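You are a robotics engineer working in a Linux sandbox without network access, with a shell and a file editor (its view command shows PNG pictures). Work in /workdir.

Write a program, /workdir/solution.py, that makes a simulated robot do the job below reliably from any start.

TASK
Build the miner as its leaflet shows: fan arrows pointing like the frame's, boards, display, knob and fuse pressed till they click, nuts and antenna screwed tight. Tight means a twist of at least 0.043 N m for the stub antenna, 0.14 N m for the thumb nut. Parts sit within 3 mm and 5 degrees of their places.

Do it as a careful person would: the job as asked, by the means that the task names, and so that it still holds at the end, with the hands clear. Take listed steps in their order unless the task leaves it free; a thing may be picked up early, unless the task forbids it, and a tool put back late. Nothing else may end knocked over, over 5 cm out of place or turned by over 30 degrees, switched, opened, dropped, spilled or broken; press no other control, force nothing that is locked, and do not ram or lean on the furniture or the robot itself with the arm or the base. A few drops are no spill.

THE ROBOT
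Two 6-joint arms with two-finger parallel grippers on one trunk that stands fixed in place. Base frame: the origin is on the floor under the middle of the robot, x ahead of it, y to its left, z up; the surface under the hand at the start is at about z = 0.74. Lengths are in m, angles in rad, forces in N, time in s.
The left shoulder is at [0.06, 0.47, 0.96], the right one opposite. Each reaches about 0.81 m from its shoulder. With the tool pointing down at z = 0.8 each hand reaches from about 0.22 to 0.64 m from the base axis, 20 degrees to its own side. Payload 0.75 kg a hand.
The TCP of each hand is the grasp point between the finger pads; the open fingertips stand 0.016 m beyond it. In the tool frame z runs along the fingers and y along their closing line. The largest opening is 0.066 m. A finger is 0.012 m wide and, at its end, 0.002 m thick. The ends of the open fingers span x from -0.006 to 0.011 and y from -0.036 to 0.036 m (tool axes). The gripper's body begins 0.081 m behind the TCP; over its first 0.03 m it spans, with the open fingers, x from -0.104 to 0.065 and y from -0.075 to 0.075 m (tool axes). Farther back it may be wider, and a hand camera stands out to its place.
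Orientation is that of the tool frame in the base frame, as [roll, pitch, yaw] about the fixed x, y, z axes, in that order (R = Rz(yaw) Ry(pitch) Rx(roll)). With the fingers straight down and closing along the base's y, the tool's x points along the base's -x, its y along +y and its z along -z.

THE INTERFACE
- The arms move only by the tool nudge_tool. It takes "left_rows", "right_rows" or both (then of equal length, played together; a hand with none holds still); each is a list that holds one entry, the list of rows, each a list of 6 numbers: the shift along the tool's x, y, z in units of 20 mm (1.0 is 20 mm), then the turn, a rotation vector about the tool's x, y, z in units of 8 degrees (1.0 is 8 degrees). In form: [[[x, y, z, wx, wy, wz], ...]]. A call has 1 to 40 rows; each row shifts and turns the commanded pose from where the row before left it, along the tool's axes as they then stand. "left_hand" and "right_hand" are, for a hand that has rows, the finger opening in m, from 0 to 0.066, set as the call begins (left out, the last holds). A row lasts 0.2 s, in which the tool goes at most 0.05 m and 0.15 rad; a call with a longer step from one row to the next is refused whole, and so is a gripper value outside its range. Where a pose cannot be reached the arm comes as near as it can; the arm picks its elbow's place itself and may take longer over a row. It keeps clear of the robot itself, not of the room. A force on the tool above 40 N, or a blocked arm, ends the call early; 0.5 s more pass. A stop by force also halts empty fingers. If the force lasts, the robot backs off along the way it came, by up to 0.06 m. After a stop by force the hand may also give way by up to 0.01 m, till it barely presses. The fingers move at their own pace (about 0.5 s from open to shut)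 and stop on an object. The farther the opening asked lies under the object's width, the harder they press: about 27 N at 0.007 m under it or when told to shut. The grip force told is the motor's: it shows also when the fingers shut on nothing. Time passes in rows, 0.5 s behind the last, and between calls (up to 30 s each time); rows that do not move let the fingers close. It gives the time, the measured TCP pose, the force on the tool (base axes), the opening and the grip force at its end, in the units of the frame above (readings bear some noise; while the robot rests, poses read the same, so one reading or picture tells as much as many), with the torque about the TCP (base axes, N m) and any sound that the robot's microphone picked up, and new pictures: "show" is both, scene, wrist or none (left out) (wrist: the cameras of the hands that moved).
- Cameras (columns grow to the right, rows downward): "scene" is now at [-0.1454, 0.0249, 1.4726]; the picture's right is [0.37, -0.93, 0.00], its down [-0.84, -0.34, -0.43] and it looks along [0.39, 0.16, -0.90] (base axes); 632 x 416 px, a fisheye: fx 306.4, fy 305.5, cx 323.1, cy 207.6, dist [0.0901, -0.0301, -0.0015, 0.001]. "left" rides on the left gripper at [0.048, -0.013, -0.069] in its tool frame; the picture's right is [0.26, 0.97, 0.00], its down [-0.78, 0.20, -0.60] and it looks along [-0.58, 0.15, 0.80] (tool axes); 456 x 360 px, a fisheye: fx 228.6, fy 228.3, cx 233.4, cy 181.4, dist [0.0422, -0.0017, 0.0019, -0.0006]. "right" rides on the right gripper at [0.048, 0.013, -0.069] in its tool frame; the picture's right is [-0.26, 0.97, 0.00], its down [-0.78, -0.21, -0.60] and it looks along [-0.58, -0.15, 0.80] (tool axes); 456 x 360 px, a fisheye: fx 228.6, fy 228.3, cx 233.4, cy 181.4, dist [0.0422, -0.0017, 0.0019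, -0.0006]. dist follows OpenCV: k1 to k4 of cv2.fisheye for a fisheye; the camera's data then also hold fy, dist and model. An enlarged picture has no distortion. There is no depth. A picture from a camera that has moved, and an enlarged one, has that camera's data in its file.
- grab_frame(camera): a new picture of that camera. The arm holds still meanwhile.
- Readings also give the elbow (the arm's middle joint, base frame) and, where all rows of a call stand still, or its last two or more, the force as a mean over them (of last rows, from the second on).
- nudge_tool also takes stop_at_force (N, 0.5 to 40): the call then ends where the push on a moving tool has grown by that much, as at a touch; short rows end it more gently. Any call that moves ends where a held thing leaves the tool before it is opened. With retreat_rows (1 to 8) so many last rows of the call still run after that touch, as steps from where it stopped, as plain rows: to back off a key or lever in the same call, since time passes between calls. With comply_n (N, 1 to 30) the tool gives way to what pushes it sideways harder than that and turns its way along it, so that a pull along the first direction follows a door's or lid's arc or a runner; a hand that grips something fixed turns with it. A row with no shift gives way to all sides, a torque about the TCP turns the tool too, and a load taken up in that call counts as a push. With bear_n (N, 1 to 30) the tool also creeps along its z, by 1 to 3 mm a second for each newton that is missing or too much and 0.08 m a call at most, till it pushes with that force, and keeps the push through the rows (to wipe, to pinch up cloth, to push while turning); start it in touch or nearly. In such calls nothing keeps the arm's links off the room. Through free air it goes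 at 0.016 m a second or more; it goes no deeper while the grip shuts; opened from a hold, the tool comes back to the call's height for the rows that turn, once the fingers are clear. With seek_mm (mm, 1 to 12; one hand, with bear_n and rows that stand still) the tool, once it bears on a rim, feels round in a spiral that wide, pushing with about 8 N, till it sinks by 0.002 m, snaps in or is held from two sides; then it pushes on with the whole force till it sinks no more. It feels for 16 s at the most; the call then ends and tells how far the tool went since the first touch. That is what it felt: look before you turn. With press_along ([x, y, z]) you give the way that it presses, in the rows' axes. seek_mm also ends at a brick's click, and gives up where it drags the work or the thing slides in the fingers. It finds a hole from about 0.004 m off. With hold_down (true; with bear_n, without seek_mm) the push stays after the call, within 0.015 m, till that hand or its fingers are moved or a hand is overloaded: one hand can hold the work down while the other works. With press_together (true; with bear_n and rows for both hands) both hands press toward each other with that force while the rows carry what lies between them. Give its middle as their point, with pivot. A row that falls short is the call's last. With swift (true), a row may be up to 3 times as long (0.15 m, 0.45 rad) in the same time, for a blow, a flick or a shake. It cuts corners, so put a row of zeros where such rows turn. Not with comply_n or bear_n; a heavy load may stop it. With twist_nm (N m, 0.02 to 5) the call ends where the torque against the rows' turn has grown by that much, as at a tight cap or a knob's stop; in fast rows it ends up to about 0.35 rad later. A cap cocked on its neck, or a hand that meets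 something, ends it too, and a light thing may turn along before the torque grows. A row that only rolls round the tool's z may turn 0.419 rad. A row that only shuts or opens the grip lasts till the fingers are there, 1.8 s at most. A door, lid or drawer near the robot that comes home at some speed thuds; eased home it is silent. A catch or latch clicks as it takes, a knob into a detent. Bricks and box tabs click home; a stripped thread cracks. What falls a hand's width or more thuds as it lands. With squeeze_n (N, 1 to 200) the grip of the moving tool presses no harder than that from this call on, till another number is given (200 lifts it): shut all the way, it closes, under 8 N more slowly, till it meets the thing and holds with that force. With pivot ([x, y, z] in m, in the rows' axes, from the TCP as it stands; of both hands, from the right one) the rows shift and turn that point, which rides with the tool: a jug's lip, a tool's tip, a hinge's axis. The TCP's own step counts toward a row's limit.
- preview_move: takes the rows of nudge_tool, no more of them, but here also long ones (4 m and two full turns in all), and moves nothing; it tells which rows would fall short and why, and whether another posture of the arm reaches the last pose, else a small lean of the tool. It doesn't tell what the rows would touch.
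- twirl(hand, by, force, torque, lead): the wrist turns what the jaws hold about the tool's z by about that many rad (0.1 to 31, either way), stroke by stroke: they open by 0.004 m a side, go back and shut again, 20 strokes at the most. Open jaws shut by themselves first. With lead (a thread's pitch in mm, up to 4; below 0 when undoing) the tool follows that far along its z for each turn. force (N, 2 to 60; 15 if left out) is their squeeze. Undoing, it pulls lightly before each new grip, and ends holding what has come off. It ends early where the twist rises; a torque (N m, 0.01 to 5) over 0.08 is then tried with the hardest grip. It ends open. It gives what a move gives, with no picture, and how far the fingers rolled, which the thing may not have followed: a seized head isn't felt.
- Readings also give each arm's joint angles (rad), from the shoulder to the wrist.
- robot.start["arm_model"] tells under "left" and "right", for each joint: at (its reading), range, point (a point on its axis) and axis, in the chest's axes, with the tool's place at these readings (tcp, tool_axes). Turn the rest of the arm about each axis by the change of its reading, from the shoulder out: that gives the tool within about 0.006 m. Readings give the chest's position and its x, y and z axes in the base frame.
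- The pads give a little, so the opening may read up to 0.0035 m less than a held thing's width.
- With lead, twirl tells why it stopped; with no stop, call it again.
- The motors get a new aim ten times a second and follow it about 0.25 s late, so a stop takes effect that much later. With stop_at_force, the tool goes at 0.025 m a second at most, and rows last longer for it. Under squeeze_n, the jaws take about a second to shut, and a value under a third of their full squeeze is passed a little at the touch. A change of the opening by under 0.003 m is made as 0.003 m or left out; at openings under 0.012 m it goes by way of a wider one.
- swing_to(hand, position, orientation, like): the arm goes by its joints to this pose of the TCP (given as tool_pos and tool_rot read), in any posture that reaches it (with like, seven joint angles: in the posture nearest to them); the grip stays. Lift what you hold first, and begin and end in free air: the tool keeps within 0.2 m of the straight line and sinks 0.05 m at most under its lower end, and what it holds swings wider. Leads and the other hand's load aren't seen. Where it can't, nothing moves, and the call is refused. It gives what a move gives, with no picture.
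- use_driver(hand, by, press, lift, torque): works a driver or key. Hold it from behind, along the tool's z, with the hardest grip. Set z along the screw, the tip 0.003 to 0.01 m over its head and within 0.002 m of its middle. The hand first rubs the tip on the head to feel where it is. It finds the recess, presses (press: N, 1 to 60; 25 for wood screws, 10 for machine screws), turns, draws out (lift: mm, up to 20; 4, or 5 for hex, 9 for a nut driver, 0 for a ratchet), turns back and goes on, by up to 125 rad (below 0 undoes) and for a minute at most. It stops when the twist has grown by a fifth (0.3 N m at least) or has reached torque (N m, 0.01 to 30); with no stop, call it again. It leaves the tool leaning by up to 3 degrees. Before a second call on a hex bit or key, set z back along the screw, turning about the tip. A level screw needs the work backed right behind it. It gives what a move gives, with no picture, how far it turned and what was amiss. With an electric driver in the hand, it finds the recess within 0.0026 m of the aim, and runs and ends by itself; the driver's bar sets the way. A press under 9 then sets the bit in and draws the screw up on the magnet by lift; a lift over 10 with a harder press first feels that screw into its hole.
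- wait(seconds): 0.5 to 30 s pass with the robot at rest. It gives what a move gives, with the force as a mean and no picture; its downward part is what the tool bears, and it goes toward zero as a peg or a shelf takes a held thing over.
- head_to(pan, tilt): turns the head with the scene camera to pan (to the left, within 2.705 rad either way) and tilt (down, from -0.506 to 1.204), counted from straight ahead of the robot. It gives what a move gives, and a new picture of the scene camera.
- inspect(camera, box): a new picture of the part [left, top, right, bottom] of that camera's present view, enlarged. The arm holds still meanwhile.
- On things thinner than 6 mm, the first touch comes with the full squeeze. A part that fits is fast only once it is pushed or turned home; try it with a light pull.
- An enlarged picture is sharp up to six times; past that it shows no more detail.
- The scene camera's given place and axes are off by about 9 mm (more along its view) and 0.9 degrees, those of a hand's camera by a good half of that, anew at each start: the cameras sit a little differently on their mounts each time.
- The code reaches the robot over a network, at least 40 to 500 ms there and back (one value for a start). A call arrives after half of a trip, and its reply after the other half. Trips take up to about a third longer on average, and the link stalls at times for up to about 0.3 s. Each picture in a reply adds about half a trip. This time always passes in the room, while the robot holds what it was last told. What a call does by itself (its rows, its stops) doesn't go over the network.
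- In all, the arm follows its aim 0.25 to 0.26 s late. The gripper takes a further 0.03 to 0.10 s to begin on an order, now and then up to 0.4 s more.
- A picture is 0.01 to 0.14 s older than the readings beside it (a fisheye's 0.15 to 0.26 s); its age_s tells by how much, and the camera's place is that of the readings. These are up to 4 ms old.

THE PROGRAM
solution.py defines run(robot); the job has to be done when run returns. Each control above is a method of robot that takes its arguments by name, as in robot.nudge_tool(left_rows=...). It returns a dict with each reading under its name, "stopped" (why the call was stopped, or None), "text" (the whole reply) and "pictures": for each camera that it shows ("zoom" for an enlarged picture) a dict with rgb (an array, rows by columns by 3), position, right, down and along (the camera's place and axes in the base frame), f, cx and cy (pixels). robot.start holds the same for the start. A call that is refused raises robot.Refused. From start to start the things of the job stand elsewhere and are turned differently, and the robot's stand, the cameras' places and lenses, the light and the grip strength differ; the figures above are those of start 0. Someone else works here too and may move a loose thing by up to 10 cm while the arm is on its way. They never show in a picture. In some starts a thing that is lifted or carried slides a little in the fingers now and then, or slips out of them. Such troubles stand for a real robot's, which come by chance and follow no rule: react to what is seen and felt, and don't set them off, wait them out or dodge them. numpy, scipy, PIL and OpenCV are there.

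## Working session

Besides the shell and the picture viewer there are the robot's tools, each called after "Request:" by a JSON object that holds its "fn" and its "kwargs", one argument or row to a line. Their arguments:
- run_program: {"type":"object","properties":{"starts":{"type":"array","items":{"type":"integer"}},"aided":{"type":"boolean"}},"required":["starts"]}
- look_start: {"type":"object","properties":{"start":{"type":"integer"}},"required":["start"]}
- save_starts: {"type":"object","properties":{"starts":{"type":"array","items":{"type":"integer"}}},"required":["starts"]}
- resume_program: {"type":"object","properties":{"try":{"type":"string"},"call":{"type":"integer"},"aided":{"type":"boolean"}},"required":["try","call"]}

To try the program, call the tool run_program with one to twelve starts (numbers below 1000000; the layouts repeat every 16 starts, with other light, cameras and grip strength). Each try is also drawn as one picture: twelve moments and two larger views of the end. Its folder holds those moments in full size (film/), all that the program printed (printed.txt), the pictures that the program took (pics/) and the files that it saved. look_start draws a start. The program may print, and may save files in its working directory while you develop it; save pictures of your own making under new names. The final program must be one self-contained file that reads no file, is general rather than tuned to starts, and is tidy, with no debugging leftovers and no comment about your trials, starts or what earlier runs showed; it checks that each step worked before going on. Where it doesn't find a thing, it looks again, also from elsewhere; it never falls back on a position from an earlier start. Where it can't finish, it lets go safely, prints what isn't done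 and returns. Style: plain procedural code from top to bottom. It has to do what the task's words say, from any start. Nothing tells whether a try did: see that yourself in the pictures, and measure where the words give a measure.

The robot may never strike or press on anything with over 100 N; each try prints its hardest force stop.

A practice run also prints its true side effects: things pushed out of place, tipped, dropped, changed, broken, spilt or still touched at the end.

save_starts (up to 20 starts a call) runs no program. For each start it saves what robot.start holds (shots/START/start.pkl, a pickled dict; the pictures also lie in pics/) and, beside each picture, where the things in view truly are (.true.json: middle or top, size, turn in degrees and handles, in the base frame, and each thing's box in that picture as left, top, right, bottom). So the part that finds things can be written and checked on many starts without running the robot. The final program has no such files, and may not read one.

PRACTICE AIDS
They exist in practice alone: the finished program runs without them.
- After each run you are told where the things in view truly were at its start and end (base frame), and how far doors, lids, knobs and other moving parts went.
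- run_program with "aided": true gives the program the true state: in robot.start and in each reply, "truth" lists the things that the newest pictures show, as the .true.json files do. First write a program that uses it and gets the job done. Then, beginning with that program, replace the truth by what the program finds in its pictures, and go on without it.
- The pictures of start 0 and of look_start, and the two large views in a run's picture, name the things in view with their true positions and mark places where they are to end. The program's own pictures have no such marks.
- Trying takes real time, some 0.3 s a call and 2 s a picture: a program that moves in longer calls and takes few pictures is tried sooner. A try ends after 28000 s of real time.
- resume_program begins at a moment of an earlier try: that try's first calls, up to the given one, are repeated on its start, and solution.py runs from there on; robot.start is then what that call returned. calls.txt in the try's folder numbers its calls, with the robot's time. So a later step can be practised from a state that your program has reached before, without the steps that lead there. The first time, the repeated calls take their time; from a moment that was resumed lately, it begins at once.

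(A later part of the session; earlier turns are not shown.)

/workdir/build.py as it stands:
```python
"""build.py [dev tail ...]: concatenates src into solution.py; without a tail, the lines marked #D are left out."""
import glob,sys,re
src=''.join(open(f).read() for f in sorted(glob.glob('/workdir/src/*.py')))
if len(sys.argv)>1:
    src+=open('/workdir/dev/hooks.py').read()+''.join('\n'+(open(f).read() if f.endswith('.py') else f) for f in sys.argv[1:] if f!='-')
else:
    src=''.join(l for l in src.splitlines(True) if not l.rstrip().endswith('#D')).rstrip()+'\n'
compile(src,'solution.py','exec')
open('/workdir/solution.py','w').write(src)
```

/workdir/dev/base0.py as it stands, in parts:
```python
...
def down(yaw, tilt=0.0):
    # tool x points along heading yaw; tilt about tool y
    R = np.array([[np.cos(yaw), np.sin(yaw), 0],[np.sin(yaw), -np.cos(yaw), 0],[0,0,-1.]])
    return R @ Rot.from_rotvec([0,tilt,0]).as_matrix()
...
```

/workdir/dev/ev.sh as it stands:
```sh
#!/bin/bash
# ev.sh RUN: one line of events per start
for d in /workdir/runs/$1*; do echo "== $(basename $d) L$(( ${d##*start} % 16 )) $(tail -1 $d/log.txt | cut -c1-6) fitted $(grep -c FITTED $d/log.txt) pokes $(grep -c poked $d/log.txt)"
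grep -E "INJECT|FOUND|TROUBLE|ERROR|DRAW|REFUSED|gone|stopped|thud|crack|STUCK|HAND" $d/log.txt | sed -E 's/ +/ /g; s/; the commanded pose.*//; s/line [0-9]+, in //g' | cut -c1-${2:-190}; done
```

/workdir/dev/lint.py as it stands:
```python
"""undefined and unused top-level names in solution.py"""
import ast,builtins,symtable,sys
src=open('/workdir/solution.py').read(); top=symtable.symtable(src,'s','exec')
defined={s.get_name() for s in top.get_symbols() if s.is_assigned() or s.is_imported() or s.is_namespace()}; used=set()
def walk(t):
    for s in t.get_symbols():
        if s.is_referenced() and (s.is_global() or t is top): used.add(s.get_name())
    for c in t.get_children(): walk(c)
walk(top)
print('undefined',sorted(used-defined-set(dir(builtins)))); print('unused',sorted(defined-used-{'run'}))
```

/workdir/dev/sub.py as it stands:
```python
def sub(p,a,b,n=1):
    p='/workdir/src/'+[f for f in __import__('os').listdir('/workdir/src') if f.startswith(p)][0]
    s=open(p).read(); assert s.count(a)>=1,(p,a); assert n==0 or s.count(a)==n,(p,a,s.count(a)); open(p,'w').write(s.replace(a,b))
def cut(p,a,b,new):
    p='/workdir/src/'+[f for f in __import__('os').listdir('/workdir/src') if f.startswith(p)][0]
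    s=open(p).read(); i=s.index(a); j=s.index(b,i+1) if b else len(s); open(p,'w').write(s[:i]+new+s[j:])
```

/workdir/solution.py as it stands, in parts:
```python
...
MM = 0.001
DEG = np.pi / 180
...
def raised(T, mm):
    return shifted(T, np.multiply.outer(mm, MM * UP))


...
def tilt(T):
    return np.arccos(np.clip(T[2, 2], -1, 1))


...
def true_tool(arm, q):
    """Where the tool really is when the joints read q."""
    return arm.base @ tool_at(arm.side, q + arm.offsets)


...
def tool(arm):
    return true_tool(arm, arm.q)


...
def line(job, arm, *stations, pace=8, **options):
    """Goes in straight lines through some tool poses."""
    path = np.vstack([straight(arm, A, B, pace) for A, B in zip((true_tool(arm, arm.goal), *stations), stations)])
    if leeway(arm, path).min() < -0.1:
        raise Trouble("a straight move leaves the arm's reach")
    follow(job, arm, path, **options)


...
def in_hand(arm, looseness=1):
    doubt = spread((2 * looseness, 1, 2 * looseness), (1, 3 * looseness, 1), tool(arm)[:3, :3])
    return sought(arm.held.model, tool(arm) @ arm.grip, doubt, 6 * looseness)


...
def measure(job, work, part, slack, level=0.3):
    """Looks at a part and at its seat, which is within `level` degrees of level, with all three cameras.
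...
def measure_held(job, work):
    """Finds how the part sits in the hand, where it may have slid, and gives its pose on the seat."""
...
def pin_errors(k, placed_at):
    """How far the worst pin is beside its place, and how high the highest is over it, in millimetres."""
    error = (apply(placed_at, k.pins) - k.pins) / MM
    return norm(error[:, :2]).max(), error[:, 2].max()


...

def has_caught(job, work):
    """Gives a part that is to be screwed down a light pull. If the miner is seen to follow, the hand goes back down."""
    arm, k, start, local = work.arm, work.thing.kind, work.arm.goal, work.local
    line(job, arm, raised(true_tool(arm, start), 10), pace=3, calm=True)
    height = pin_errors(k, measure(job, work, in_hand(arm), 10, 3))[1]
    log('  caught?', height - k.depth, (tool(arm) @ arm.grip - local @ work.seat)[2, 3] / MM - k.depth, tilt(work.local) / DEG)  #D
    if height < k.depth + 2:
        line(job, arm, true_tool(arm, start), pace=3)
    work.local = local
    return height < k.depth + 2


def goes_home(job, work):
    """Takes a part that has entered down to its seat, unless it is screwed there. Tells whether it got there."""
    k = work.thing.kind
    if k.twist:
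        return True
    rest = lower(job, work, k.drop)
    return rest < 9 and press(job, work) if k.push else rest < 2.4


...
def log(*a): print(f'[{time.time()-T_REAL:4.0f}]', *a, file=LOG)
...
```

```bash
cd /workdir; for s in 18 29 24; do echo == $s; grep -E "INJECT|poked|caught|TROUBLE|FITTED|PLAN fit" runs/108_start$s/log.txt | sed -E 's/\{.*\}//; s/([0-9]\.[0-9]{2})[0-9]+/\1/g; s/ +/ /g' | cut -c1-70 | tr '\n' ';'; echo; done; echo; grep -E "INJECT|poked|caught|TROUBLE|FITTED|PLAN" runs/108_start21/log.txt | sed -E 's/\{.*\}//; s/([0-9]\.[0-9]{2})[0-9]+/\1/g; s/ +/ /g' | cut -c1-110 | head -70
```

```text
== 18
[ 200] PLAN fit_part deck right cost 0.3 [ 0.54 -0.35] [];[ 222] poked 0.96 -7.11;[ 227] FITTED deck [-0.01 0.39 0.77 -0.02 0.02 -0.02] 0.74;[ 259] PLAN fit_part thumb nut right cost 0.1 [ 0.45 -0.06] [];[ 278] INJECT offset ('thumb nut', 1);[ 282] poked 2.43 -0.97;[ 286] caught? 4.16 4.04 0.15;[ 292] poked 0.61 -1.93;[ 295] caught? 5.55 5.21 0.16;[ 301] poked 3.68 -1.02;[ 305] caught? 5.34 5.44 0.27;[ 310] poked 0.66 -1.91;[ 314] caught? 5.06 4.96 0.15;[ 319] poked 3.45 -0.87;[ 322] caught? 3.88 3.97 0.22;[ 326] poked 0.56 -1.81;[ 330] caught? -1.68 0.98 1.07;[ 338] FITTED thumb nut [ 0.33 0. 4.09 0.01 -0.11 0.66] 0.83;[ 384] PLAN fit_part thumb nut left cost 1.1 [0.45 0.03] [];[ 411] poked 0.64 -1.64;[ 415] caught? 3.42 3.07 0.88;[ 420] poked 4.55 0.37;[ 424] caught? 4.18 4.98 1.04;[ 429] poked 0.83 -0.77;[ 433] caught? 3.86 4.42 0.99;[ 441] poked 8.44 -3.25;[ 444] caught? 5.56 5.45 0.69;[ 450] poked 0.71 -1.58;[ 454] caught? -1.52 -1.02 1.05;[ 463] FITTED thumb nut [ 0.72 0.01 4.31 -0.13 -0.17 0.33] 0.84;[ 464] PLAN fit_part antenna right cost 0.1 [ 0.36 -0.38] [];[ 486] INJECT offset ('antenna', 0);[ 490] poked 3.66 0.29;[ 494] caught? 4.57 5.34 1.33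;[ 497] poked 0.05 -1.58;[ 501] caught? -1.73 1.50 1.26;[ 510] FITTED antenna [ 0.17 0.26 2.83 0.15 -0.45 -0.53] 0.79;
== 29
[ 185] PLAN fit_part deck right cost 0.0 [ 0.46 -0.53] [];[ 204] poked 0.83 -2.49;[ 209] FITTED deck [ 0.16 -0.41 0.55 -0.01 0.07 -0.01] 0.77;[ 209] PLAN fit_part thumb nut right cost 0.0 [ 0.5 -0.4] [];[ 228] INJECT offset ('thumb nut', 0);[ 233] poked 3.83 -0.64;[ 237] caught? 5.68 5.74 0.61;[ 241] poked 0.54 -1.53;[ 245] caught? 5.99 6.16 0.37;[ 250] poked 0.76 -1.51;[ 254] caught? -1.51 0.78 1.75;[ 266] TROUBLE the deck is not where it was;[ 291] PLAN fit_part thumb nut left cost 0.4 [0.45 0.06] [];[ 310] poked 0.70 -2.02;[ 314] caught? -2.07 0.92 1.31;[ 325] FITTED thumb nut [ 0.38 -0.61 3.85 -0.14 -0.12 0.61] 0.83;[ 325] PLAN fit_part antenna right cost 0.0 [ 0.43 -0.38] [];[ 350] poked 0.14 -1.63;[ 354] caught? 2.30 3.07 2.66;[ 359] poked 2.75 -0.09;[ 362] caught? 5.07 5.21 1.97;[ 367] poked 0.16 -2.97;[ 371] caught? -1.77 0.20 0.68;[ 430] FITTED antenna [ 0.09 0.04 0.87 -0.18 -0.04 -0.61] 0.8;
== 24
[ 199] PLAN fit_part deck right cost 3.4 [ 0.69 -0.26] [];[ 219] poked 0.48 -2.98;[ 223] FITTED deck [-0.23 0.3 -0.12 -0.16 -0.13 -0.19] 0.76;[ 224] PLAN fit_part thumb nut right cost 0.1 [ 0.53 -0.32] [];[ 241] INJECT offset ('thumb nut', 1);[ 246] poked 2.86 -0.58;[ 250] caught? 5.61 5.61 0.22;[ 254] poked 0.60 -1.53;[ 258] caught? 6.29 6.47 0.28;[ 262] poked 3.45 -0.61;[ 266] caught? 6.03 5.88 0.45;[ 270] poked 0.53 -1.50;[ 274] caught? -1.48 2.01 1.23;[ 283] FITTED thumb nut [-0.82 -0.17 3.84 -0.2 0.24 -0.01] 0.84;[ 283] PLAN fit_part thumb nut left cost 0.4 [0.5 0.1] [];[ 307] poked 0.27 -1.39;[ 311] caught? 4.13 4.30 0.19;[ 315] poked 4.81 -0.67;[ 319] caught? 3.38 3.11 0.23;[ 323] poked 0.74 -1.40;[ 327] caught? -1.44 0.56 1.04;[ 337] FITTED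 thumb nut [-0.24 0.5 4.06 -0.2 -0.05 0.66] 0.81;[ 337] PLAN fit_part antenna right cost 0.1 [ 0.43 -0.3 ] [];[ 352] INJECT offset ('antenna', 0);[ 357] poked 4.25 0.32;[ 360] caught? 4.06 4.30 0.38;[ 364] poked 0.18 -1.76;[ 369] caught? -1.72 1.43 0.62;[ 379] FITTED antenna [-0.04 0.02 2.45 0.16 -0.83 -0.82] 0.8;

[ 147] PLAN set_down frame right cost 2.0 [ 0.49 -0.07] [array([0.28, 0. , 0.74])]
[ 201] PLAN fit_part deck right cost 0.2 [ 0.49 -0.23] []
[ 220] poked 1.31 -2.73
[ 224] FITTED deck [0.27 0.48 0.82 0.03 0.02 0.23] 0.72
[ 237] PLAN set_down thumb nut right cost 5.5 [ 0.65 -0.38] [array([ 0.58, -0.42, 0.74])]
[ 249] PLAN fit_part thumb nut right cost 0.0 [ 0.57 -0.42] []
[ 274] poked 0.64 -1.79
[ 277] caught? 4.81 5.09 0.26
[ 282] poked 3.01 -1.11
[ 285] caught? 5.08 4.88 0.21
[ 290] poked 0.62 -2.20
[ 294] caught? 5.53 5.29 0.22
[ 298] poked 3.77 -1.19
[ 301] caught? 5.28 5.08 0.23
[ 305] poked 0.48 -2.15
[ 309] caught? 5.89 5.71 0.17
[ 315] poked 4.87 -1.25
[ 318] caught? 5.65 5.61 0.24
[ 322] poked 0.65 -2.11
[ 326] caught? 4.66 4.66 0.27
[ 330] poked 3.34 -0.85
[ 334] caught? 5.10 5.51 0.02
[ 338] poked 0.72 -2.14
[ 342] caught? 4.90 4.72 0.24
[ 346] poked 2.74 -1.22
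[ 349] caught? 5.64 5.66 0.12
[ 353] poked 0.67 -2.14
[ 356] caught? 6.49 6.56 0.24
[ 357] TROUBLE the thumb nut does not go in
[ 373] PLAN fit_part thumb nut right cost 7.6 [ 0.57 -0.42] []
[ 390] poked 0.55 -1.81
[ 394] caught? 3.92 3.86 0.22
[ 398] poked 1.93 -0.93
[ 401] caught? 4.75 5.04 0.23
[ 405] poked 0.53 -1.83
[ 410] caught? 5.49 5.45 0.17
[ 414] poked 2.92 -0.89
[ 417] caught? 5.77 5.78 0.19
[ 422] poked 0.09 -1.82
[ 426] caught? 5.82 5.86 0.14
[ 430] poked 4.30 -0.86
[ 434] caught? 5.66 5.82 0.18
[ 439] poked 0.70 -1.81
[ 443] caught? 5.93 5.88 0.15
[ 449] poked 4.10 -0.87
[ 453] caught? 6.05 6.00 0.13
[ 457] poked 0.46 -1.82
[ 461] caught? 5.93 5.75 0.14
[ 467] poked 2.34 -0.92
[ 471] caught? 5.29 5.78 0.12
[ 476] poked 3.64 -0.88
[ 479] caught? 5.39 5.18 0.14
[ 480] TROUBLE the thumb nut does not go in
[ 494] PLAN set_down thumb nut right cost 9.2 [ 0.57 -0.42] [array([0.38, 0.03, 0.74])]
[ 504] PLAN fit_part thumb nut left cost 0.0 [0.38 0.03] []
[ 528] INJECT offset ('thumb nut', 0)
[ 532] poked 3.90 -1.25
[ 535] caught? 5.67 5.66 0.54
[ 539] poked 0.35 -2.22
[ 543] caught? 5.60 5.21 0.42
[ 547] poked 3.45 -1.42
[ 551] caught? 5.76 5.42 0.52
[ 556] poked 2.32 -1.36
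[ 560] caught? 6.68 6.75 0.58
[ 566] poked 1.40 -2.23
[ 569] caught? 5.71 5.23 0.44
[ 576] poked 4.41 -1.44
[ 580] caught? 5.62 5.55 0.53
[ 585] poked 1.36 -2.24
[ 589] caught? 6.00 5.54 0.43
```

```bash
cd /workdir && python3 - <<'E'
exec(open('dev/sub.py').read())
cut('75','def has_caught(','def goes_home(','''def has_caught(job, work):
    """Gives a part that is to be screwed down a light pull. If the miner is seen to follow, the hand goes back down."""
    arm, k, start = work.arm, work.thing.kind, true_tool(work.arm, work.arm.goal)
    line(job, arm, raised(start, 10), pace=3, calm=True)
    caught = pin_errors(k, measure(job, work, in_hand(arm), 10, 3))[1] < k.depth + 0.7
    log('  caught?', caught, (tool(arm) @ arm.grip - work.local @ work.seat)[2, 3] / MM - k.depth, tilt(work.local) / DEG)  #D
    if caught:
        line(job, arm, start, pace=3, calm=True)
    measure_held(job, work)
    return caught


''')
E
python3 build.py && python3 dev/lint.py; awk 'length>130' solution.py; python3 build.py "run = guarded(run)"; rm -rf /tmp/src_109; cp -r src /tmp/src_109
```

```text
undefined []
unused []
```

Request:
{"fn": "run_program", "kwargs": {
  "starts": [168,169,170,171,172,173]
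}}

```text
start 168: the program ran to its end; ended at 2062 s after 1112 calls; force stops 0; side effects: none; picture: runs/109_start168/film.png
truly, at the start (base frame, m): miner frame middle [0.415, 0.0, 0.786], turned -90.0 degrees; case fan middle [0.374, 0.339, 0.77], turned -18.0 degrees; case fan middle [0.672, 0.359, 0.77], turned -86.0 degrees; fan guard middle [0.462, 0.257, 0.78], turned -81.0 degrees; fan guard middle [0.489, 0.261, 0.78], turned -81.0 degrees; copper bus bar middle [0.314, -0.068, 0.744], turned 87.0 degrees; copper bus bar middle [0.372, -0.22, 0.744], turned -52.0 degrees; side panel middle [0.517, 0.266, 0.784], turned -81.0 degrees; side panel middle [0.545, 0.27, 0.784], turned -81.0 degrees; top deck middle [0.693, -0.262, 0.761], turned 29.0 degrees; hash board middle [0.259, 0.162, 0.78], turned -89.0 degrees; hash board middle [0.295, 0.162, 0.78], turned -89.0 degrees; hash board middle [0.331, 0.163, 0.78], turned -89.0 degrees; thumb nut middle [0.499, 0.094, 0.746], turned 157.0 degrees; thumb nut middle [0.53, -0.327, 0.746], turned -166.0 degrees; control board middle [0.511, -0.023, 0.748], turned -13.0 degrees
truly, at the end (base frame, m): miner frame middle [0.29, 0.017, 0.786], turned 8.0 degrees; case fan middle [0.355, 0.027, 0.784], turned 8.0 degrees; case fan middle [0.224, 0.008, 0.784], turned 8.0 degrees; fan guard middle [0.21, 0.006, 0.789], turned 98.0 degrees; fan guard middle [0.37, 0.029, 0.789], turned -82.0 degrees; copper bus bar middle [0.26, 0.013, 0.819], turned 9.0 degrees; copper bus bar middle [0.319, 0.021, 0.819], turned -172.0 degrees; side panel middle [0.284, 0.056, 0.785], turned 8.0 degrees; side panel middle [0.296, -0.022, 0.785], turned 8.0 degrees; top deck middle [0.291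, 0.017, 0.838], turned 8.0 degrees; hash board middle [0.291, 0.014, 0.786], turned 8.0 degrees; hash board middle [0.288, 0.035, 0.786], turned 8.0 degrees; hash board middle [0.294, -0.008, 0.786], turned 8.0 degrees; thumb nut middle [0.354, 0.065, 0.833], turned 104.0 degrees; thumb nut middle [0.226, -0.03, 0.833], turned 137.0 degrees; control board middle [0.287, 0.001, 0.842], turned 8.0 degrees
The miner is built.

start 169: the program ran to its end; ended at 2161 s after 1228 calls; force stops 0; side effects: none; picture: runs/109_start169/film.png
truly, at the start (base frame, m): miner frame middle [0.425, 0.095, 0.786], turned 21.0 degrees; case fan middle [0.573, 0.471, 0.77], turned 173.0 degrees; case fan middle [0.442, 0.467, 0.77], turned 115.0 degrees; fan guard middle [0.415, 0.343, 0.78], turned -99.0 degrees; fan guard middle [0.443, 0.339, 0.78], turned -99.0 degrees; copper bus bar middle [0.377, -0.199, 0.744], turned -160.0 degrees; side panel middle [0.47, 0.335, 0.784], turned -99.0 degrees; side panel middle [0.498, 0.331, 0.784], turned -99.0 degrees; top deck middle [0.409, -0.065, 0.764], turned 17.0 degrees; hash board middle [0.253, 0.303, 0.78], turned -58.0 degrees; hash board middle [0.283, 0.323, 0.78], turned -58.0 degrees; hash board middle [0.314, 0.342, 0.78], turned -58.0 degrees; thumb nut middle [0.409, -0.388, 0.746], turned -98.0 degrees; thumb nut middle [0.662, -0.221, 0.746], turned -156.0 degrees; control board middle [0.609, -0.245, 0.748], turned 29.0 degrees; display module middle [0.533, -0.409, 0.744], turned -78.0 degrees
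truly, at the end (base frame, m): miner frame middle [0.31, 0.04, 0.786], turned 25.0 degrees; case fan middle [0.37, 0.068, 0.784], turned 25.0 degrees; case fan middle [0.249, 0.012, 0.784], turned 25.0 degrees; fan guard middle [0.383, 0.074, 0.789], turned 115.0 degrees; fan guard middle [0.237, 0.006, 0.789], turned 115.0 degrees; copper bus bar middle [0.283, 0.027, 0.819], turned -156.0 degrees; side panel middle [0.293, 0.076, 0.785], turned 25.0 degrees; side panel middle [0.326, 0.004, 0.785], turned 25.0 degrees; top deck middle [0.31, 0.04, 0.838], turned 25.0 degrees; hash board middle [0.311, 0.037, 0.786], turned 25.0 degrees; hash board middle [0.302, 0.057, 0.786], turned 25.0 degrees; hash board middle [0.321, 0.017, 0.786], turned 25.0 degrees; thumb nut middle [0.262, -0.024, 0.833], turned -140.0 degrees; thumb nut middle [0.358, 0.104, 0.833], turned 171.0 degrees; control board middle [0.311, 0.023, 0.842], turned 25.0 degrees; display module middle [0.301, 0.019, 0.843], turned 25.0 degrees
The miner is built.

start 170: the program ran to its end; ended at 2510 s after 1318 calls; force stops 0; side effects: none; picture: runs/109_start170/film.png
truly, at the start (base frame, m): miner frame middle [0.418, 0.038, 0.786], turned -157.0 degrees; case fan middle [0.413, 0.396, 0.77], turned 73.0 degrees; case fan middle [0.517, 0.47, 0.77], turned -53.0 degrees; fan guard middle [0.444, 0.266, 0.78], turned -95.0 degrees; fan guard middle [0.472, 0.264, 0.78], turned -95.0 degrees; copper bus bar middle [0.532, -0.063, 0.744], turned 97.0 degrees; copper bus bar middle [0.265, -0.38, 0.744], turned 164.0 degrees; side panel middle [0.5, 0.261, 0.784], turned -95.0 degrees; side panel middle [0.528, 0.259, 0.784], turned -95.0 degrees; top deck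 middle [0.425, -0.276, 0.761], turned -100.0 degrees; hash board middle [0.293, 0.265, 0.78], turned -97.0 degrees; hash board middle [0.329, 0.26, 0.78], turned -97.0 degrees; hash board middle [0.365, 0.256, 0.78], turned -97.0 degrees; thumb nut middle [0.418, -0.101, 0.746], turned 98.0 degrees; control board middle [0.3, -0.476, 0.748], turned 93.0 degrees; display module middle [0.609, -0.28, 0.744], turned -86.0 degrees
truly, at the end (base frame, m): miner frame middle [0.28, 0.04, 0.786], turned 91.0 degrees; case fan middle [0.281, -0.027, 0.784], turned 91.0 degrees; case fan middle [0.279, 0.106, 0.784], turned 91.0 degrees; fan guard middle [0.279, 0.12, 0.789], turned -179.0 degrees; fan guard middle [0.281, -0.041, 0.789], turned 1.0 degrees; copper bus bar middle [0.28, 0.07, 0.819], turned 90.0 degrees; side panel middle [0.24, 0.039, 0.785], turned 91.0 degrees; side panel middle [0.319, 0.04, 0.785], turned 91.0 degrees; top deck middle [0.279, 0.039, 0.838], turned 91.0 degrees; hash board middle [0.283, 0.04, 0.786], turned 91.0 degrees; hash board middle [0.261, 0.039, 0.786], turned 91.0 degrees; hash board middle [0.305, 0.04, 0.786], turned 91.0 degrees; thumb nut middle [0.241, 0.109, 0.833], turned 65.0 degrees; thumb nut middle [0.319, -0.03, 0.833], turned -89.0 degrees; control board middle [0.295, 0.033, 0.842], turned 91.0 degrees; display module middle [0.296, 0.023, 0.842], turned 91.0 degrees
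The miner is built.

start 171: the program ran to its end; ended at 2328 s after 1136 calls; force stops 0; side effects: none; picture: runs/109_start171/film.png
truly, at the start (base frame, m): miner frame middle [0.415, -0.05, 0.786], turned -90.0 degrees; case fan middle [0.381, 0.318, 0.77], turned 86.0 degrees; case fan middle [0.668, 0.258, 0.77], turned 77.0 degrees; fan guard middle [0.453, 0.163, 0.78], turned -114.0 degrees; fan guard middle [0.478, 0.152, 0.78], turned -114.0 degrees; copper bus bar middle [0.41, -0.292, 0.744], turned 93.0 degrees; copper bus bar middle [0.276, -0.155, 0.744], turned 26.0 degrees; side panel middle [0.504, 0.14, 0.784], turned -114.0 degrees; side panel middle [0.529, 0.129, 0.784], turned -114.0 degrees; top deck middle [0.525, -0.048, 0.754], turned -90.0 degrees; hash board middle [0.233, 0.142, 0.78], turned -77.0 degrees; hash board middle [0.268, 0.15, 0.78], turned -77.0 degrees; hash board middle [0.303, 0.158, 0.78], turned -77.0 degrees; thumb nut middle [0.553, -0.165, 0.746], turned -52.0 degrees; thumb nut middle [0.296, -0.077, 0.746], turned 12.0 degrees; control board middle [0.516, -0.34, 0.758], turned -144.0 degrees
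truly, at the end (base frame, m): miner frame middle [0.298, -0.021, 0.786], turned -15.0 degrees; case fan middle [0.234, -0.004, 0.784], turned -15.0 degrees; case fan middle [0.362, -0.039, 0.784], turned -15.0 degrees; fan guard middle [0.22, 0.0, 0.789], turned 75.0 degrees; fan guard middle [0.376, -0.043, 0.789], turned -105.0 degrees; copper bus bar middle [0.326, -0.029, 0.819], turned -15.0 degrees; copper bus bar middle [0.269, -0.014, 0.819], turned 165.0 degrees; side panel middle [0.308, 0.017, 0.785], turned -15.0 degrees; side panel middle [0.287, -0.06, 0.785], turned -15.0 degrees; top deck middle [0.297, -0.021, 0.838], turned -15.0 degrees; hash board middle [0.297, -0.025, 0.786], turned -15.0 degrees; hash board middle [0.302, -0.004, 0.786], turned -15.0 degrees; hash board middle [0.291, -0.046, 0.786], turned -15.0 degrees; thumb nut middle [0.22, -0.039, 0.833], turned 3.0 degrees; control board middle [0.287, -0.035, 0.842], turned -15.0 degrees; display module middle [0.277, -0.032, 0.842], turned -16.0 degrees
The miner is built.

start 172: the program ran to its end; ended at 3215 s after 1805 calls; force stops 0; side effects: none; picture: runs/109_start172/film.png
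truly, at the start (base frame, m): miner frame middle [0.533, 0.154, 0.786], turned 178.0 degrees; case fan middle [0.367, 0.487, 0.77], turned 79.0 degrees; case fan middle [0.473, 0.401, 0.77], turned -98.0 degrees; fan guard middle [0.487, 0.285, 0.78], turned -90.0 degrees; fan guard middle [0.515, 0.285, 0.78], turned -90.0 degrees; copper bus bar middle [0.55, 0.016, 0.744], turned -123.0 degrees; copper bus bar middle [0.452, -0.25, 0.744], turned 61.0 degrees; side panel middle [0.543, 0.285, 0.784], turned -90.0 degrees; side panel middle [0.571, 0.285, 0.784], turned -90.0 degrees; top deck middle [0.477, -0.047, 0.758], turned -151.0 degrees; hash board middle [0.265, 0.138, 0.78], turned -102.0 degrees; hash board middle [0.3, 0.131, 0.78], turned -102.0 degrees; hash board middle [0.335, 0.123, 0.78], turned -102.0 degrees; thumb nut middle [0.421, 0.087, 0.746], turned -90.0 degrees; thumb nut middle [0.449, -0.351, 0.746], turned -104.0 degrees; control board middle [0.561, -0.173, 0.751], turned -175.0 degrees
truly, at the end (base frame, m): miner frame middle [0.298, -0.01, 0.786], turned 4.0 degrees; case fan middle [0.231, -0.015, 0.784], turned 4.0 degrees; case fan middle [0.364, -0.006, 0.784], turned 4.0 degrees; fan guard middle [0.217, -0.016, 0.789], turned 94.0 degrees; fan guard middle [0.378, -0.005, 0.789], turned -86.0 degrees; copper bus bar middle [0.327, -0.009, 0.819], turned 4.0 degrees; side panel middle [0.295, 0.029, 0.785], turned 4.0 degrees; side panel middle [0.3, -0.05, 0.785], turned 4.0 degrees; top deck middle [0.298, -0.01, 0.838], turned 4.0 degrees; hash board middle [0.298, -0.014, 0.786], turned 4.0 degrees; hash board middle [0.296, 0.008, 0.786], turned 4.0 degrees; hash board middle [0.3, -0.036, 0.786], turned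 4.0 degrees; thumb nut middle [0.231, -0.053, 0.833], turned 110.0 degrees; thumb nut middle [0.365, 0.033, 0.833], turned -156.0 degrees; control board middle [0.293, -0.027, 0.842], turned 4.0 degrees; display module middle [0.283, -0.028, 0.842], turned 4.0 degrees
Stopped: something is in the way of the right hand
Not fitted: fuse (1)

start 173: the program ran to its end; ended at 2164 s after 1157 calls; force stops 0; side effects: none; picture: runs/109_start173/film.png
truly, at the start (base frame, m): miner frame middle [0.434, -0.042, 0.786], turned 58.0 degrees; case fan middle [0.401, 0.441, 0.77], turned 115.0 degrees; case fan middle [0.502, 0.396, 0.77], turned -36.0 degrees; fan guard middle [0.454, 0.252, 0.78], turned -111.0 degrees; fan guard middle [0.48, 0.242, 0.78], turned -111.0 degrees; copper bus bar middle [0.352, -0.236, 0.744], turned 157.0 degrees; copper bus bar middle [0.453, -0.298, 0.744], turned 16.0 degrees; side panel middle [0.506, 0.232, 0.784], turned -111.0 degrees; side panel middle [0.532, 0.222, 0.784], turned -111.0 degrees; top deck middle [0.472, -0.53, 0.754], turned -6.0 degrees; hash board middle [0.278, 0.167, 0.78], turned -117.0 degrees; hash board middle [0.31, 0.151, 0.78], turned -117.0 degrees; hash board middle [0.342, 0.135, 0.78], turned -117.0 degrees; thumb nut middle [0.607, 0.029, 0.746], turned 90.0 degrees; thumb nut middle [0.511, -0.395, 0.746], turned -81.0 degrees; control board middle [0.271, -0.283, 0.751], turned 159.0 degrees
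truly, at the end (base frame, m): miner frame middle [0.296, -0.022, 0.786], turned 3.0 degrees; case fan middle [0.362, -0.018, 0.784], turned 3.0 degrees; case fan middle [0.229, -0.025, 0.784], turned 2.0 degrees; fan guard middle [0.215, -0.025, 0.789], turned 93.0 degrees; fan guard middle [0.376, -0.017, 0.789], turned -87.0 degrees; copper bus bar middle [0.326, -0.02, 0.819], turned -177.0 degrees; copper bus bar middle [0.266, -0.023, 0.819], turned 3.0 degrees; side panel middle [0.294, 0.017, 0.785], turned 3.0 degrees; side panel middle [0.298, -0.061, 0.785], turned 3.0 degrees; top deck middle [0.295, -0.022, 0.838], turned 3.0 degrees; hash board middle [0.296, -0.025, 0.786], turned 3.0 degrees; hash board middle [0.295, -0.003, 0.786], turned 3.0 degrees; hash board middle [0.297, -0.047, 0.786], turned 3.0 degrees; thumb nut middle [0.364, 0.02, 0.833], turned 21.0 degrees; thumb nut middle [0.228, -0.063, 0.833], turned -158.0 degrees; control board middle [0.29, -0.038, 0.842], turned 3.0 degrees
The miner is built.
```

```bash
cd /workdir; dev/ev.sh 109 2>/dev/null | grep -v "call \|HAND at" | grep -n "172" | head; ls runs | tail -8; diff -r src /tmp/src_109 && echo same
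```

```text
14:== 109_start172 L12 [2723] fitted 18 pokes 34
108_start24
108_start29
109_start168
109_start169
109_start170
109_start171
109_start172
109_start173
same
```

```bash
cd /workdir; grep -v "call \|HAND at" runs/109_start172/printed.txt | tail -90 | cut -c1-200
```

```text
Stopped: something is in the way of the right hand
Not fitted: fuse (1)
```

```bash
cd /workdir; cat dev/ev.sh; dev/ev.sh 109 220 2>/dev/null | grep -v "call \|HAND at" | sed -n 14,90p
```

```text
#!/bin/bash
# ev.sh RUN: one line of events per start
for d in /workdir/runs/$1*; do echo "== $(basename $d) L$(( ${d##*start} % 16 )) $(tail -1 $d/log.txt | cut -c1-6) fitted $(grep -c FITTED $d/log.txt) pokes $(grep -c poked $d/log.txt)"
grep -E "INJECT|FOUND|TROUBLE|ERROR|DRAW|REFUSED|gone|stopped|thud|crack|STUCK|HAND" $d/log.txt | sed -E 's/ +/ /g; s/; the commanded pose.*//; s/line [0-9]+, in //g' | cut -c1-${2:-190}; done
== 109_start172 L12 [2723] fitted 18 pokes 34
[ 589] TROUBLE the bus bar is not where it was
[1494] TROUBLE the antenna is not where it was
[1703] TROUBLE the fuse is stuck in its holder
[1733] TROUBLE the fuse is stuck in its holder
[1765] TROUBLE the fuse is stuck in its holder
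[1799] TROUBLE the fuse is stuck in its holder
[1830] TROUBLE the fuse is stuck in its holder
[1859] TROUBLE the fuse is stuck in its holder
[1892] TROUBLE the fuse is stuck in its holder
[1928] TROUBLE the fuse is stuck in its holder
[1960] TROUBLE the fuse is stuck in its holder
[2007] TROUBLE the deck is not where it was
[2032] gone holder 0.0
[2299] TROUBLE something is in the way of the right hand
[2711] TROUBLE something is in the way of the right hand
[2711] STUCK something is in the way of the right hand
== 109_start173 L13 [1632] fitted 19 pokes 19
```

```bash
cd /workdir; cat src/80_job.py; wc -l src/*.py
```

```text
# ---------------------------------------------------------------- the job

COVERS = ("deck", "control board")


def carry_out(job, plan):
    if np.isinf(plan.cost):
        raise Trouble("no hand can take the part where it has to go")
    log('PLAN', plan.action.__name__, plan.thing.name, plan.arm.name, {k: v for k, v in vars(plan).items() if k in ('grasp', 'next_grasp', 'room')}, 'cost', round(plan.cost, 1), plan.thing.T[:2, 3], [getattr(plan, k)[:3, 3] for k in ('spot', 'meeting') if hasattr(plan, k)])  #D
    job.surveyed = False
    if plan.thing.state == "loose" and plan.action not in (shove, screw_on):
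        pick(job, plan)
    plan.action(job, plan)


def lying_on(job, thing):
    above = apply(thing.T, thing.kind.dots) + np.arange(2, 30, 3)[:, None, None] * MM * UP
    return [t for name in COVERS for t in loose(job, name)
            if t is not thing and thing.name != "deck" and distances(above, [(t.model, t.T)]).min() < 1 * MM]


def hindrances(job, name):
    """The loose parts that may hide or hem in the parts of this sort, the likeliest first."""
    if not loose(job, name):
        return [t for cover_name in COVERS for t in loose(job, cover_name) if on_table(t.kind, t.T) is t.T]
    dots = np.vstack([apply(t.T, t.kind.dots) for t in loose(job, name)])
    movable = [t for t in job.things if t.state == "loose" and t.name != name and t.kind and t.kind.rests]
    gaps = [distances(dots, [(t.model, t.T)]).min() for t in movable]
    beside = [movable[i] for i in np.argsort(gaps) if gaps[i] < 45 * MM]
    return [t for part in loose(job, name) for t in lying_on(job, part)] + beside


def moves(job, name, free):
    """The moves that may bring one of the `free` parts of a sort nearer to its place, the most useful first."""
    for thing in [t for t in free if t.tumbled]:
        yield best_plan(job, [thing])
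        yield aside_plan(job, thing, [(thing.model, thing.T)])
    orderly = [t for t in free if not t.tumbled]
    yield best_plan(job, orderly)
    for thing in hindrances(job, name) + orderly:
        yield aside_plan(job, thing, [(thing.model, thing.T)])
    yield cheapest(shove_plan(job, thing) for thing in free if not thing.rack and thing.kind.rests + thing.kind.falls)


def next_plan(job, name):
    """The next move toward fitting a part of this sort. Any move but the fitting itself needs a fresh survey of the table."""
    for held in [arm.held for arm in job.arms if arm.held]:
        plan = best_plan(job, [held]) if held.name == name else NO_PLAN
        return aside_plan(job, held) if np.isinf(plan.cost) else plan
    if not loose(job, name) and job.surveyed:
        look_around(job, name)
    for thing in filter(on_its_thread, loose(job, name)):
        return direct_plan(job, thing)
    free = [t for t in loose(job, name) if t.rack is miner(job)[0]] or [t for t in loose(job, name) if not lying_on(job, t)]
    if not job.surveyed:
        plan = cheapest(direct_plan(job, thing) for thing in [t for t in free if t.tumbled] or free)
        if plan.cost <= FERRY_COST:
            return plan
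        survey(job)
        return next_plan(job, name)
    for plan in moves(job, name, free):
        if np.isfinite(plan.cost):
            return plan
    for thing in free:
        lose(job, thing)
    job.lost += [name] * (not free)
    raise Trouble(("no hand can take the %s to its place" if free else "a %s is not to be found") % name)


def free_racks(job):
    """Draws a rack away from the robot's stand if the fingers could not get at all that is in it."""
    for rack in [t for t in racks(job) if len(racked(job, t)) > 1]:
        parts = racked(job, rack)
        lacks = STAND.high[0] + 37 * MM - min(t.T[0, 3] for t in parts)
        if lacks > 0:
            shifts = min(lacks + 6 * MM, 32 * MM) * np.array([(1, y, 0) for y in (0, 0.5, -0.5, 0.9, -0.9)])
            room = footprint_room(table_map(obstacles(job, [rack] + parts)[1:]), rack.model, shifted(rack.T, shifts))
            plan = easiest_pick(job, max(parts, key=lambda t: t.T[0, 3]))
            log('DRAW', rack.name, shifts[np.minimum(room, 10 * MM).argmax()] / MM, room / MM)  #D
            draw_rack(job, plan, shifts[np.minimum(room, 10 * MM).argmax()])


def find_frame(job):
    for held in [arm.held for arm in job.arms if arm.held]:
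        carry_out(job, aside_plan(job, held))
    if not job.surveyed:
        survey(job)
    look_around(job, "frame")
    if lacking(job, "frame"):
        raise Trouble("the frame is not to be found")
    return loose(job, "frame")[0]


def get_ready(job):
    """Learns the errors of arms and cameras, and then takes stock of the table."""
    for arm in sorted(job.arms, key=lambda a: -a.side * tool(a)[1, 3]):
        glide(job, arm, PARKED)
    frame = find_frame(job)
    for arm in job.arms:
        sight_fingers(job, arm)
    learn_errors(job, frame, 9)
    job.things = [frame]
    survey(job)
    for name in RACKED:
        look_around(job, name)
    stage(job, 'ready')  #D


def set_up_frame(job):
    """Brings the frame to where both hands reach it, first clearing that place."""
    frame = find_frame(job)
    free_racks(job)
    place, done = work_place(job, frame), []
    for thing in [t for part in place.first for t in lying_on(job, part) + [part]]:
        if not any(thing is t for t in done):
            carry_out(job, aside_plan(job, thing, [(MINER, place.T)]))
            done.append(thing)
    if place.new:
        carry_out(job, ferry_plan(job, frame, place.T[None], lambda spots, scene: np.zeros(1)))
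    if norm((frame.T - landmark(job, job.mark))[:3, 3]) > 20 * MM:
        learn_errors(job, frame, 4)
    frame.state = "fitted"
    stage(job, 'frame')  #D


def fit_all(job, k):
    for _ in range(16):
        if not free_seats(job, k):
            return
        carry_out(job, next_plan(job, k.name))
        stage(job, k.name.replace(' ', ''))  #D
    raise Stuck("no hand can take the %s to its place" % k.name)


def get_clear(job):
    """Takes the hands up from whatever they are at, opening those that pinch something without carrying it."""
    for arm in job.arms:
        if not arm.held and arm.squeeze > 5 and arm.opening > 0.35:
            set_fingers(job, arm, arm.opening + 10, rows=3)
        lift_clear(job, arm, 0)


def persevere(job, step, *arguments):
    """Does a step of the job. After each mishap it gets clear, takes a fresh look at the table and goes on from there."""
    for attempt in range(12):
        try:
            if attempt:
                get_clear(job)
                survey(job)
            return step(job, *arguments)
        except Trouble as trouble:
            job.trouble = str(trouble)
            log('TROUBLE', trouble); stage(job, 'trouble')  #D
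    raise Stuck(job.trouble)


def withdraw(job):
    """Sets down what the hands hold and parks them. If there is no way to do that, they just open."""
    try:
        get_clear(job)
        for held in [arm.held for arm in job.arms if arm.held]:
            carry_out(job, aside_plan(job, held))
        park(job)
    except (Trouble, job.robot.Refused):
        for arm in job.arms:
            set_fingers(job, arm, arm.opening + 12)


def run(robot):
    job = new_job(robot)
    try:
        persevere(job, get_ready)
        persevere(job, set_up_frame)
        for k in list(KINDS.values())[1:]:
            persevere(job, fit_all, k)
    except (Stuck, robot.Refused) as reason:
        print("Stopped:", reason)
        log('STUCK', reason)  #D
    withdraw(job)
    undone = ["%s (%d)" % (k.name, len(free_seats(job, k))) for k in KINDS.values() if free_seats(job, k)]
    print("Not fitted: " + ", ".join(undone) if undone else "The miner is built.")
   144 src/10_math.py
    99 src/20_solids.py
   147 src/30_models.py
   207 src/40_vision.py
    79 src/50_kin.py
    79 src/52_kinds.py
   206 src/55_motion.py
   115 src/60_sight.py
    55 src/62_locate.py
   177 src/65_plan.py
   204 src/66_find.py
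   164 src/67_fallen.py
   303 src/68_stock.py
    79 src/70_start.py
   422 src/72_choose.py
   583 src/75_handle.py
   182 src/80_job.py
  3245 total
```

```bash
cd /workdir; grep -n "stuck in its holder" -B42 -A14 src/75_handle.py
```

```text
95-        seen = pose(seen[:3, 3], thing.T[:3, :3])
96-    T = seen @ plan.start @ grasp
97-    if norm(shift[3:]) > 45 * DEG or np.isinf(strain(arm, T)):
98-        raise Trouble("the %s lies otherwise than it seemed to" % k.name)
99-    skew = norm(np.cross(grasp[:3, 1], (plan.start @ grasp)[:3, 1])) * (len(k.turns) <= 2)
100-    if width > 63:
101-        sidle(job, arm, T)
102-    else:
103-        opening = widest_opening(job, arm, shifted(T, (thing.T - seen)[:3, 3]), width + 24 * skew)
104-        descend(job, arm, T, (height - 15) * way_out(T), opening)
105-    shut_on(job, arm, k, plan.grasp, T, height * way_out(T))
106-
107-
108-def stays_behind(job, arm, holder):
109-    """Lifts the hand a little and looks whether the holder stays on the table. If that is not seen, the hand goes back down."""
110-    start, scores = true_tool(arm, arm.goal), []
111-    line(job, arm, raised(start, 20), pace=6, calm=True)
112-    shots = [shoot(job, eye, apply(holder.T, holder.model.outline), 30) for eye in (job.head, arm.eye)]
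113-    for height in (0, 20):
114-        item = sought(holder.model, raised(holder.T, height), spread((4, 4, 1.5), (2, 2, 4)), 14)
115-        locate(job, arm, [s for s in shots if s], [item])
116-        scores.append(item.score * (abs(item.step[2]) < 6 * MM))
117-    log('  holder stays/rises', scores)  #D
118-    stays = scores[0] > max(scores[1], 0.35)
119-    if not stays:
120-        line(job, arm, raised(start, -1), pace=3)
121-    return stays
122-
123-
124-def pick(job, plan):
125-    arm, thing, holder = plan.arm, plan.thing, holder_of(job, plan.thing)
126-    if thing.kind.blocks and sum(failures(a, thing.kind).sum() for a in job.arms) > 1:
127-        thing.tumbled = True
128-    arm.failed[thing.name, plan.grasp] += 1
129-    try:
130-        take_hold(job, plan)
131-    except Trouble:
132-        if thing.tumbled:
133-            forget(job, thing)
134-        raise
135-    if holder and not stays_behind(job, arm, holder):
136-        let_go(job, arm, arm.width + 16, clearance(thing))
137:        raise Trouble("the %s is stuck in its holder" % thing.name)
138-    arm.failed[thing.name, plan.grasp] -= 1
139-    arm.held, thing.state, thing.rack = thing, "held", None
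140-    lift_clear(job, arm, 38)
141-
142-
143-def lift_clear(job, arm, least):
144-    """Raises a hand straight up, by `least` millimetres or as much more as it takes to be free."""
145-    heights = np.arange(least, 125, 12)
146-    postures = posture(arm, raised(true_tool(arm, arm.goal), heights))
147-    room = np.where(leeway(arm, postures) > -0.05, np.minimum(arm_room(job, arm, postures), 9 * MM), -np.inf)
148-    if heights[room.argmax()]:
149-        line(job, arm, raised(true_tool(arm, arm.goal), heights[room.argmax()]), pace=6)
150-
151-
```

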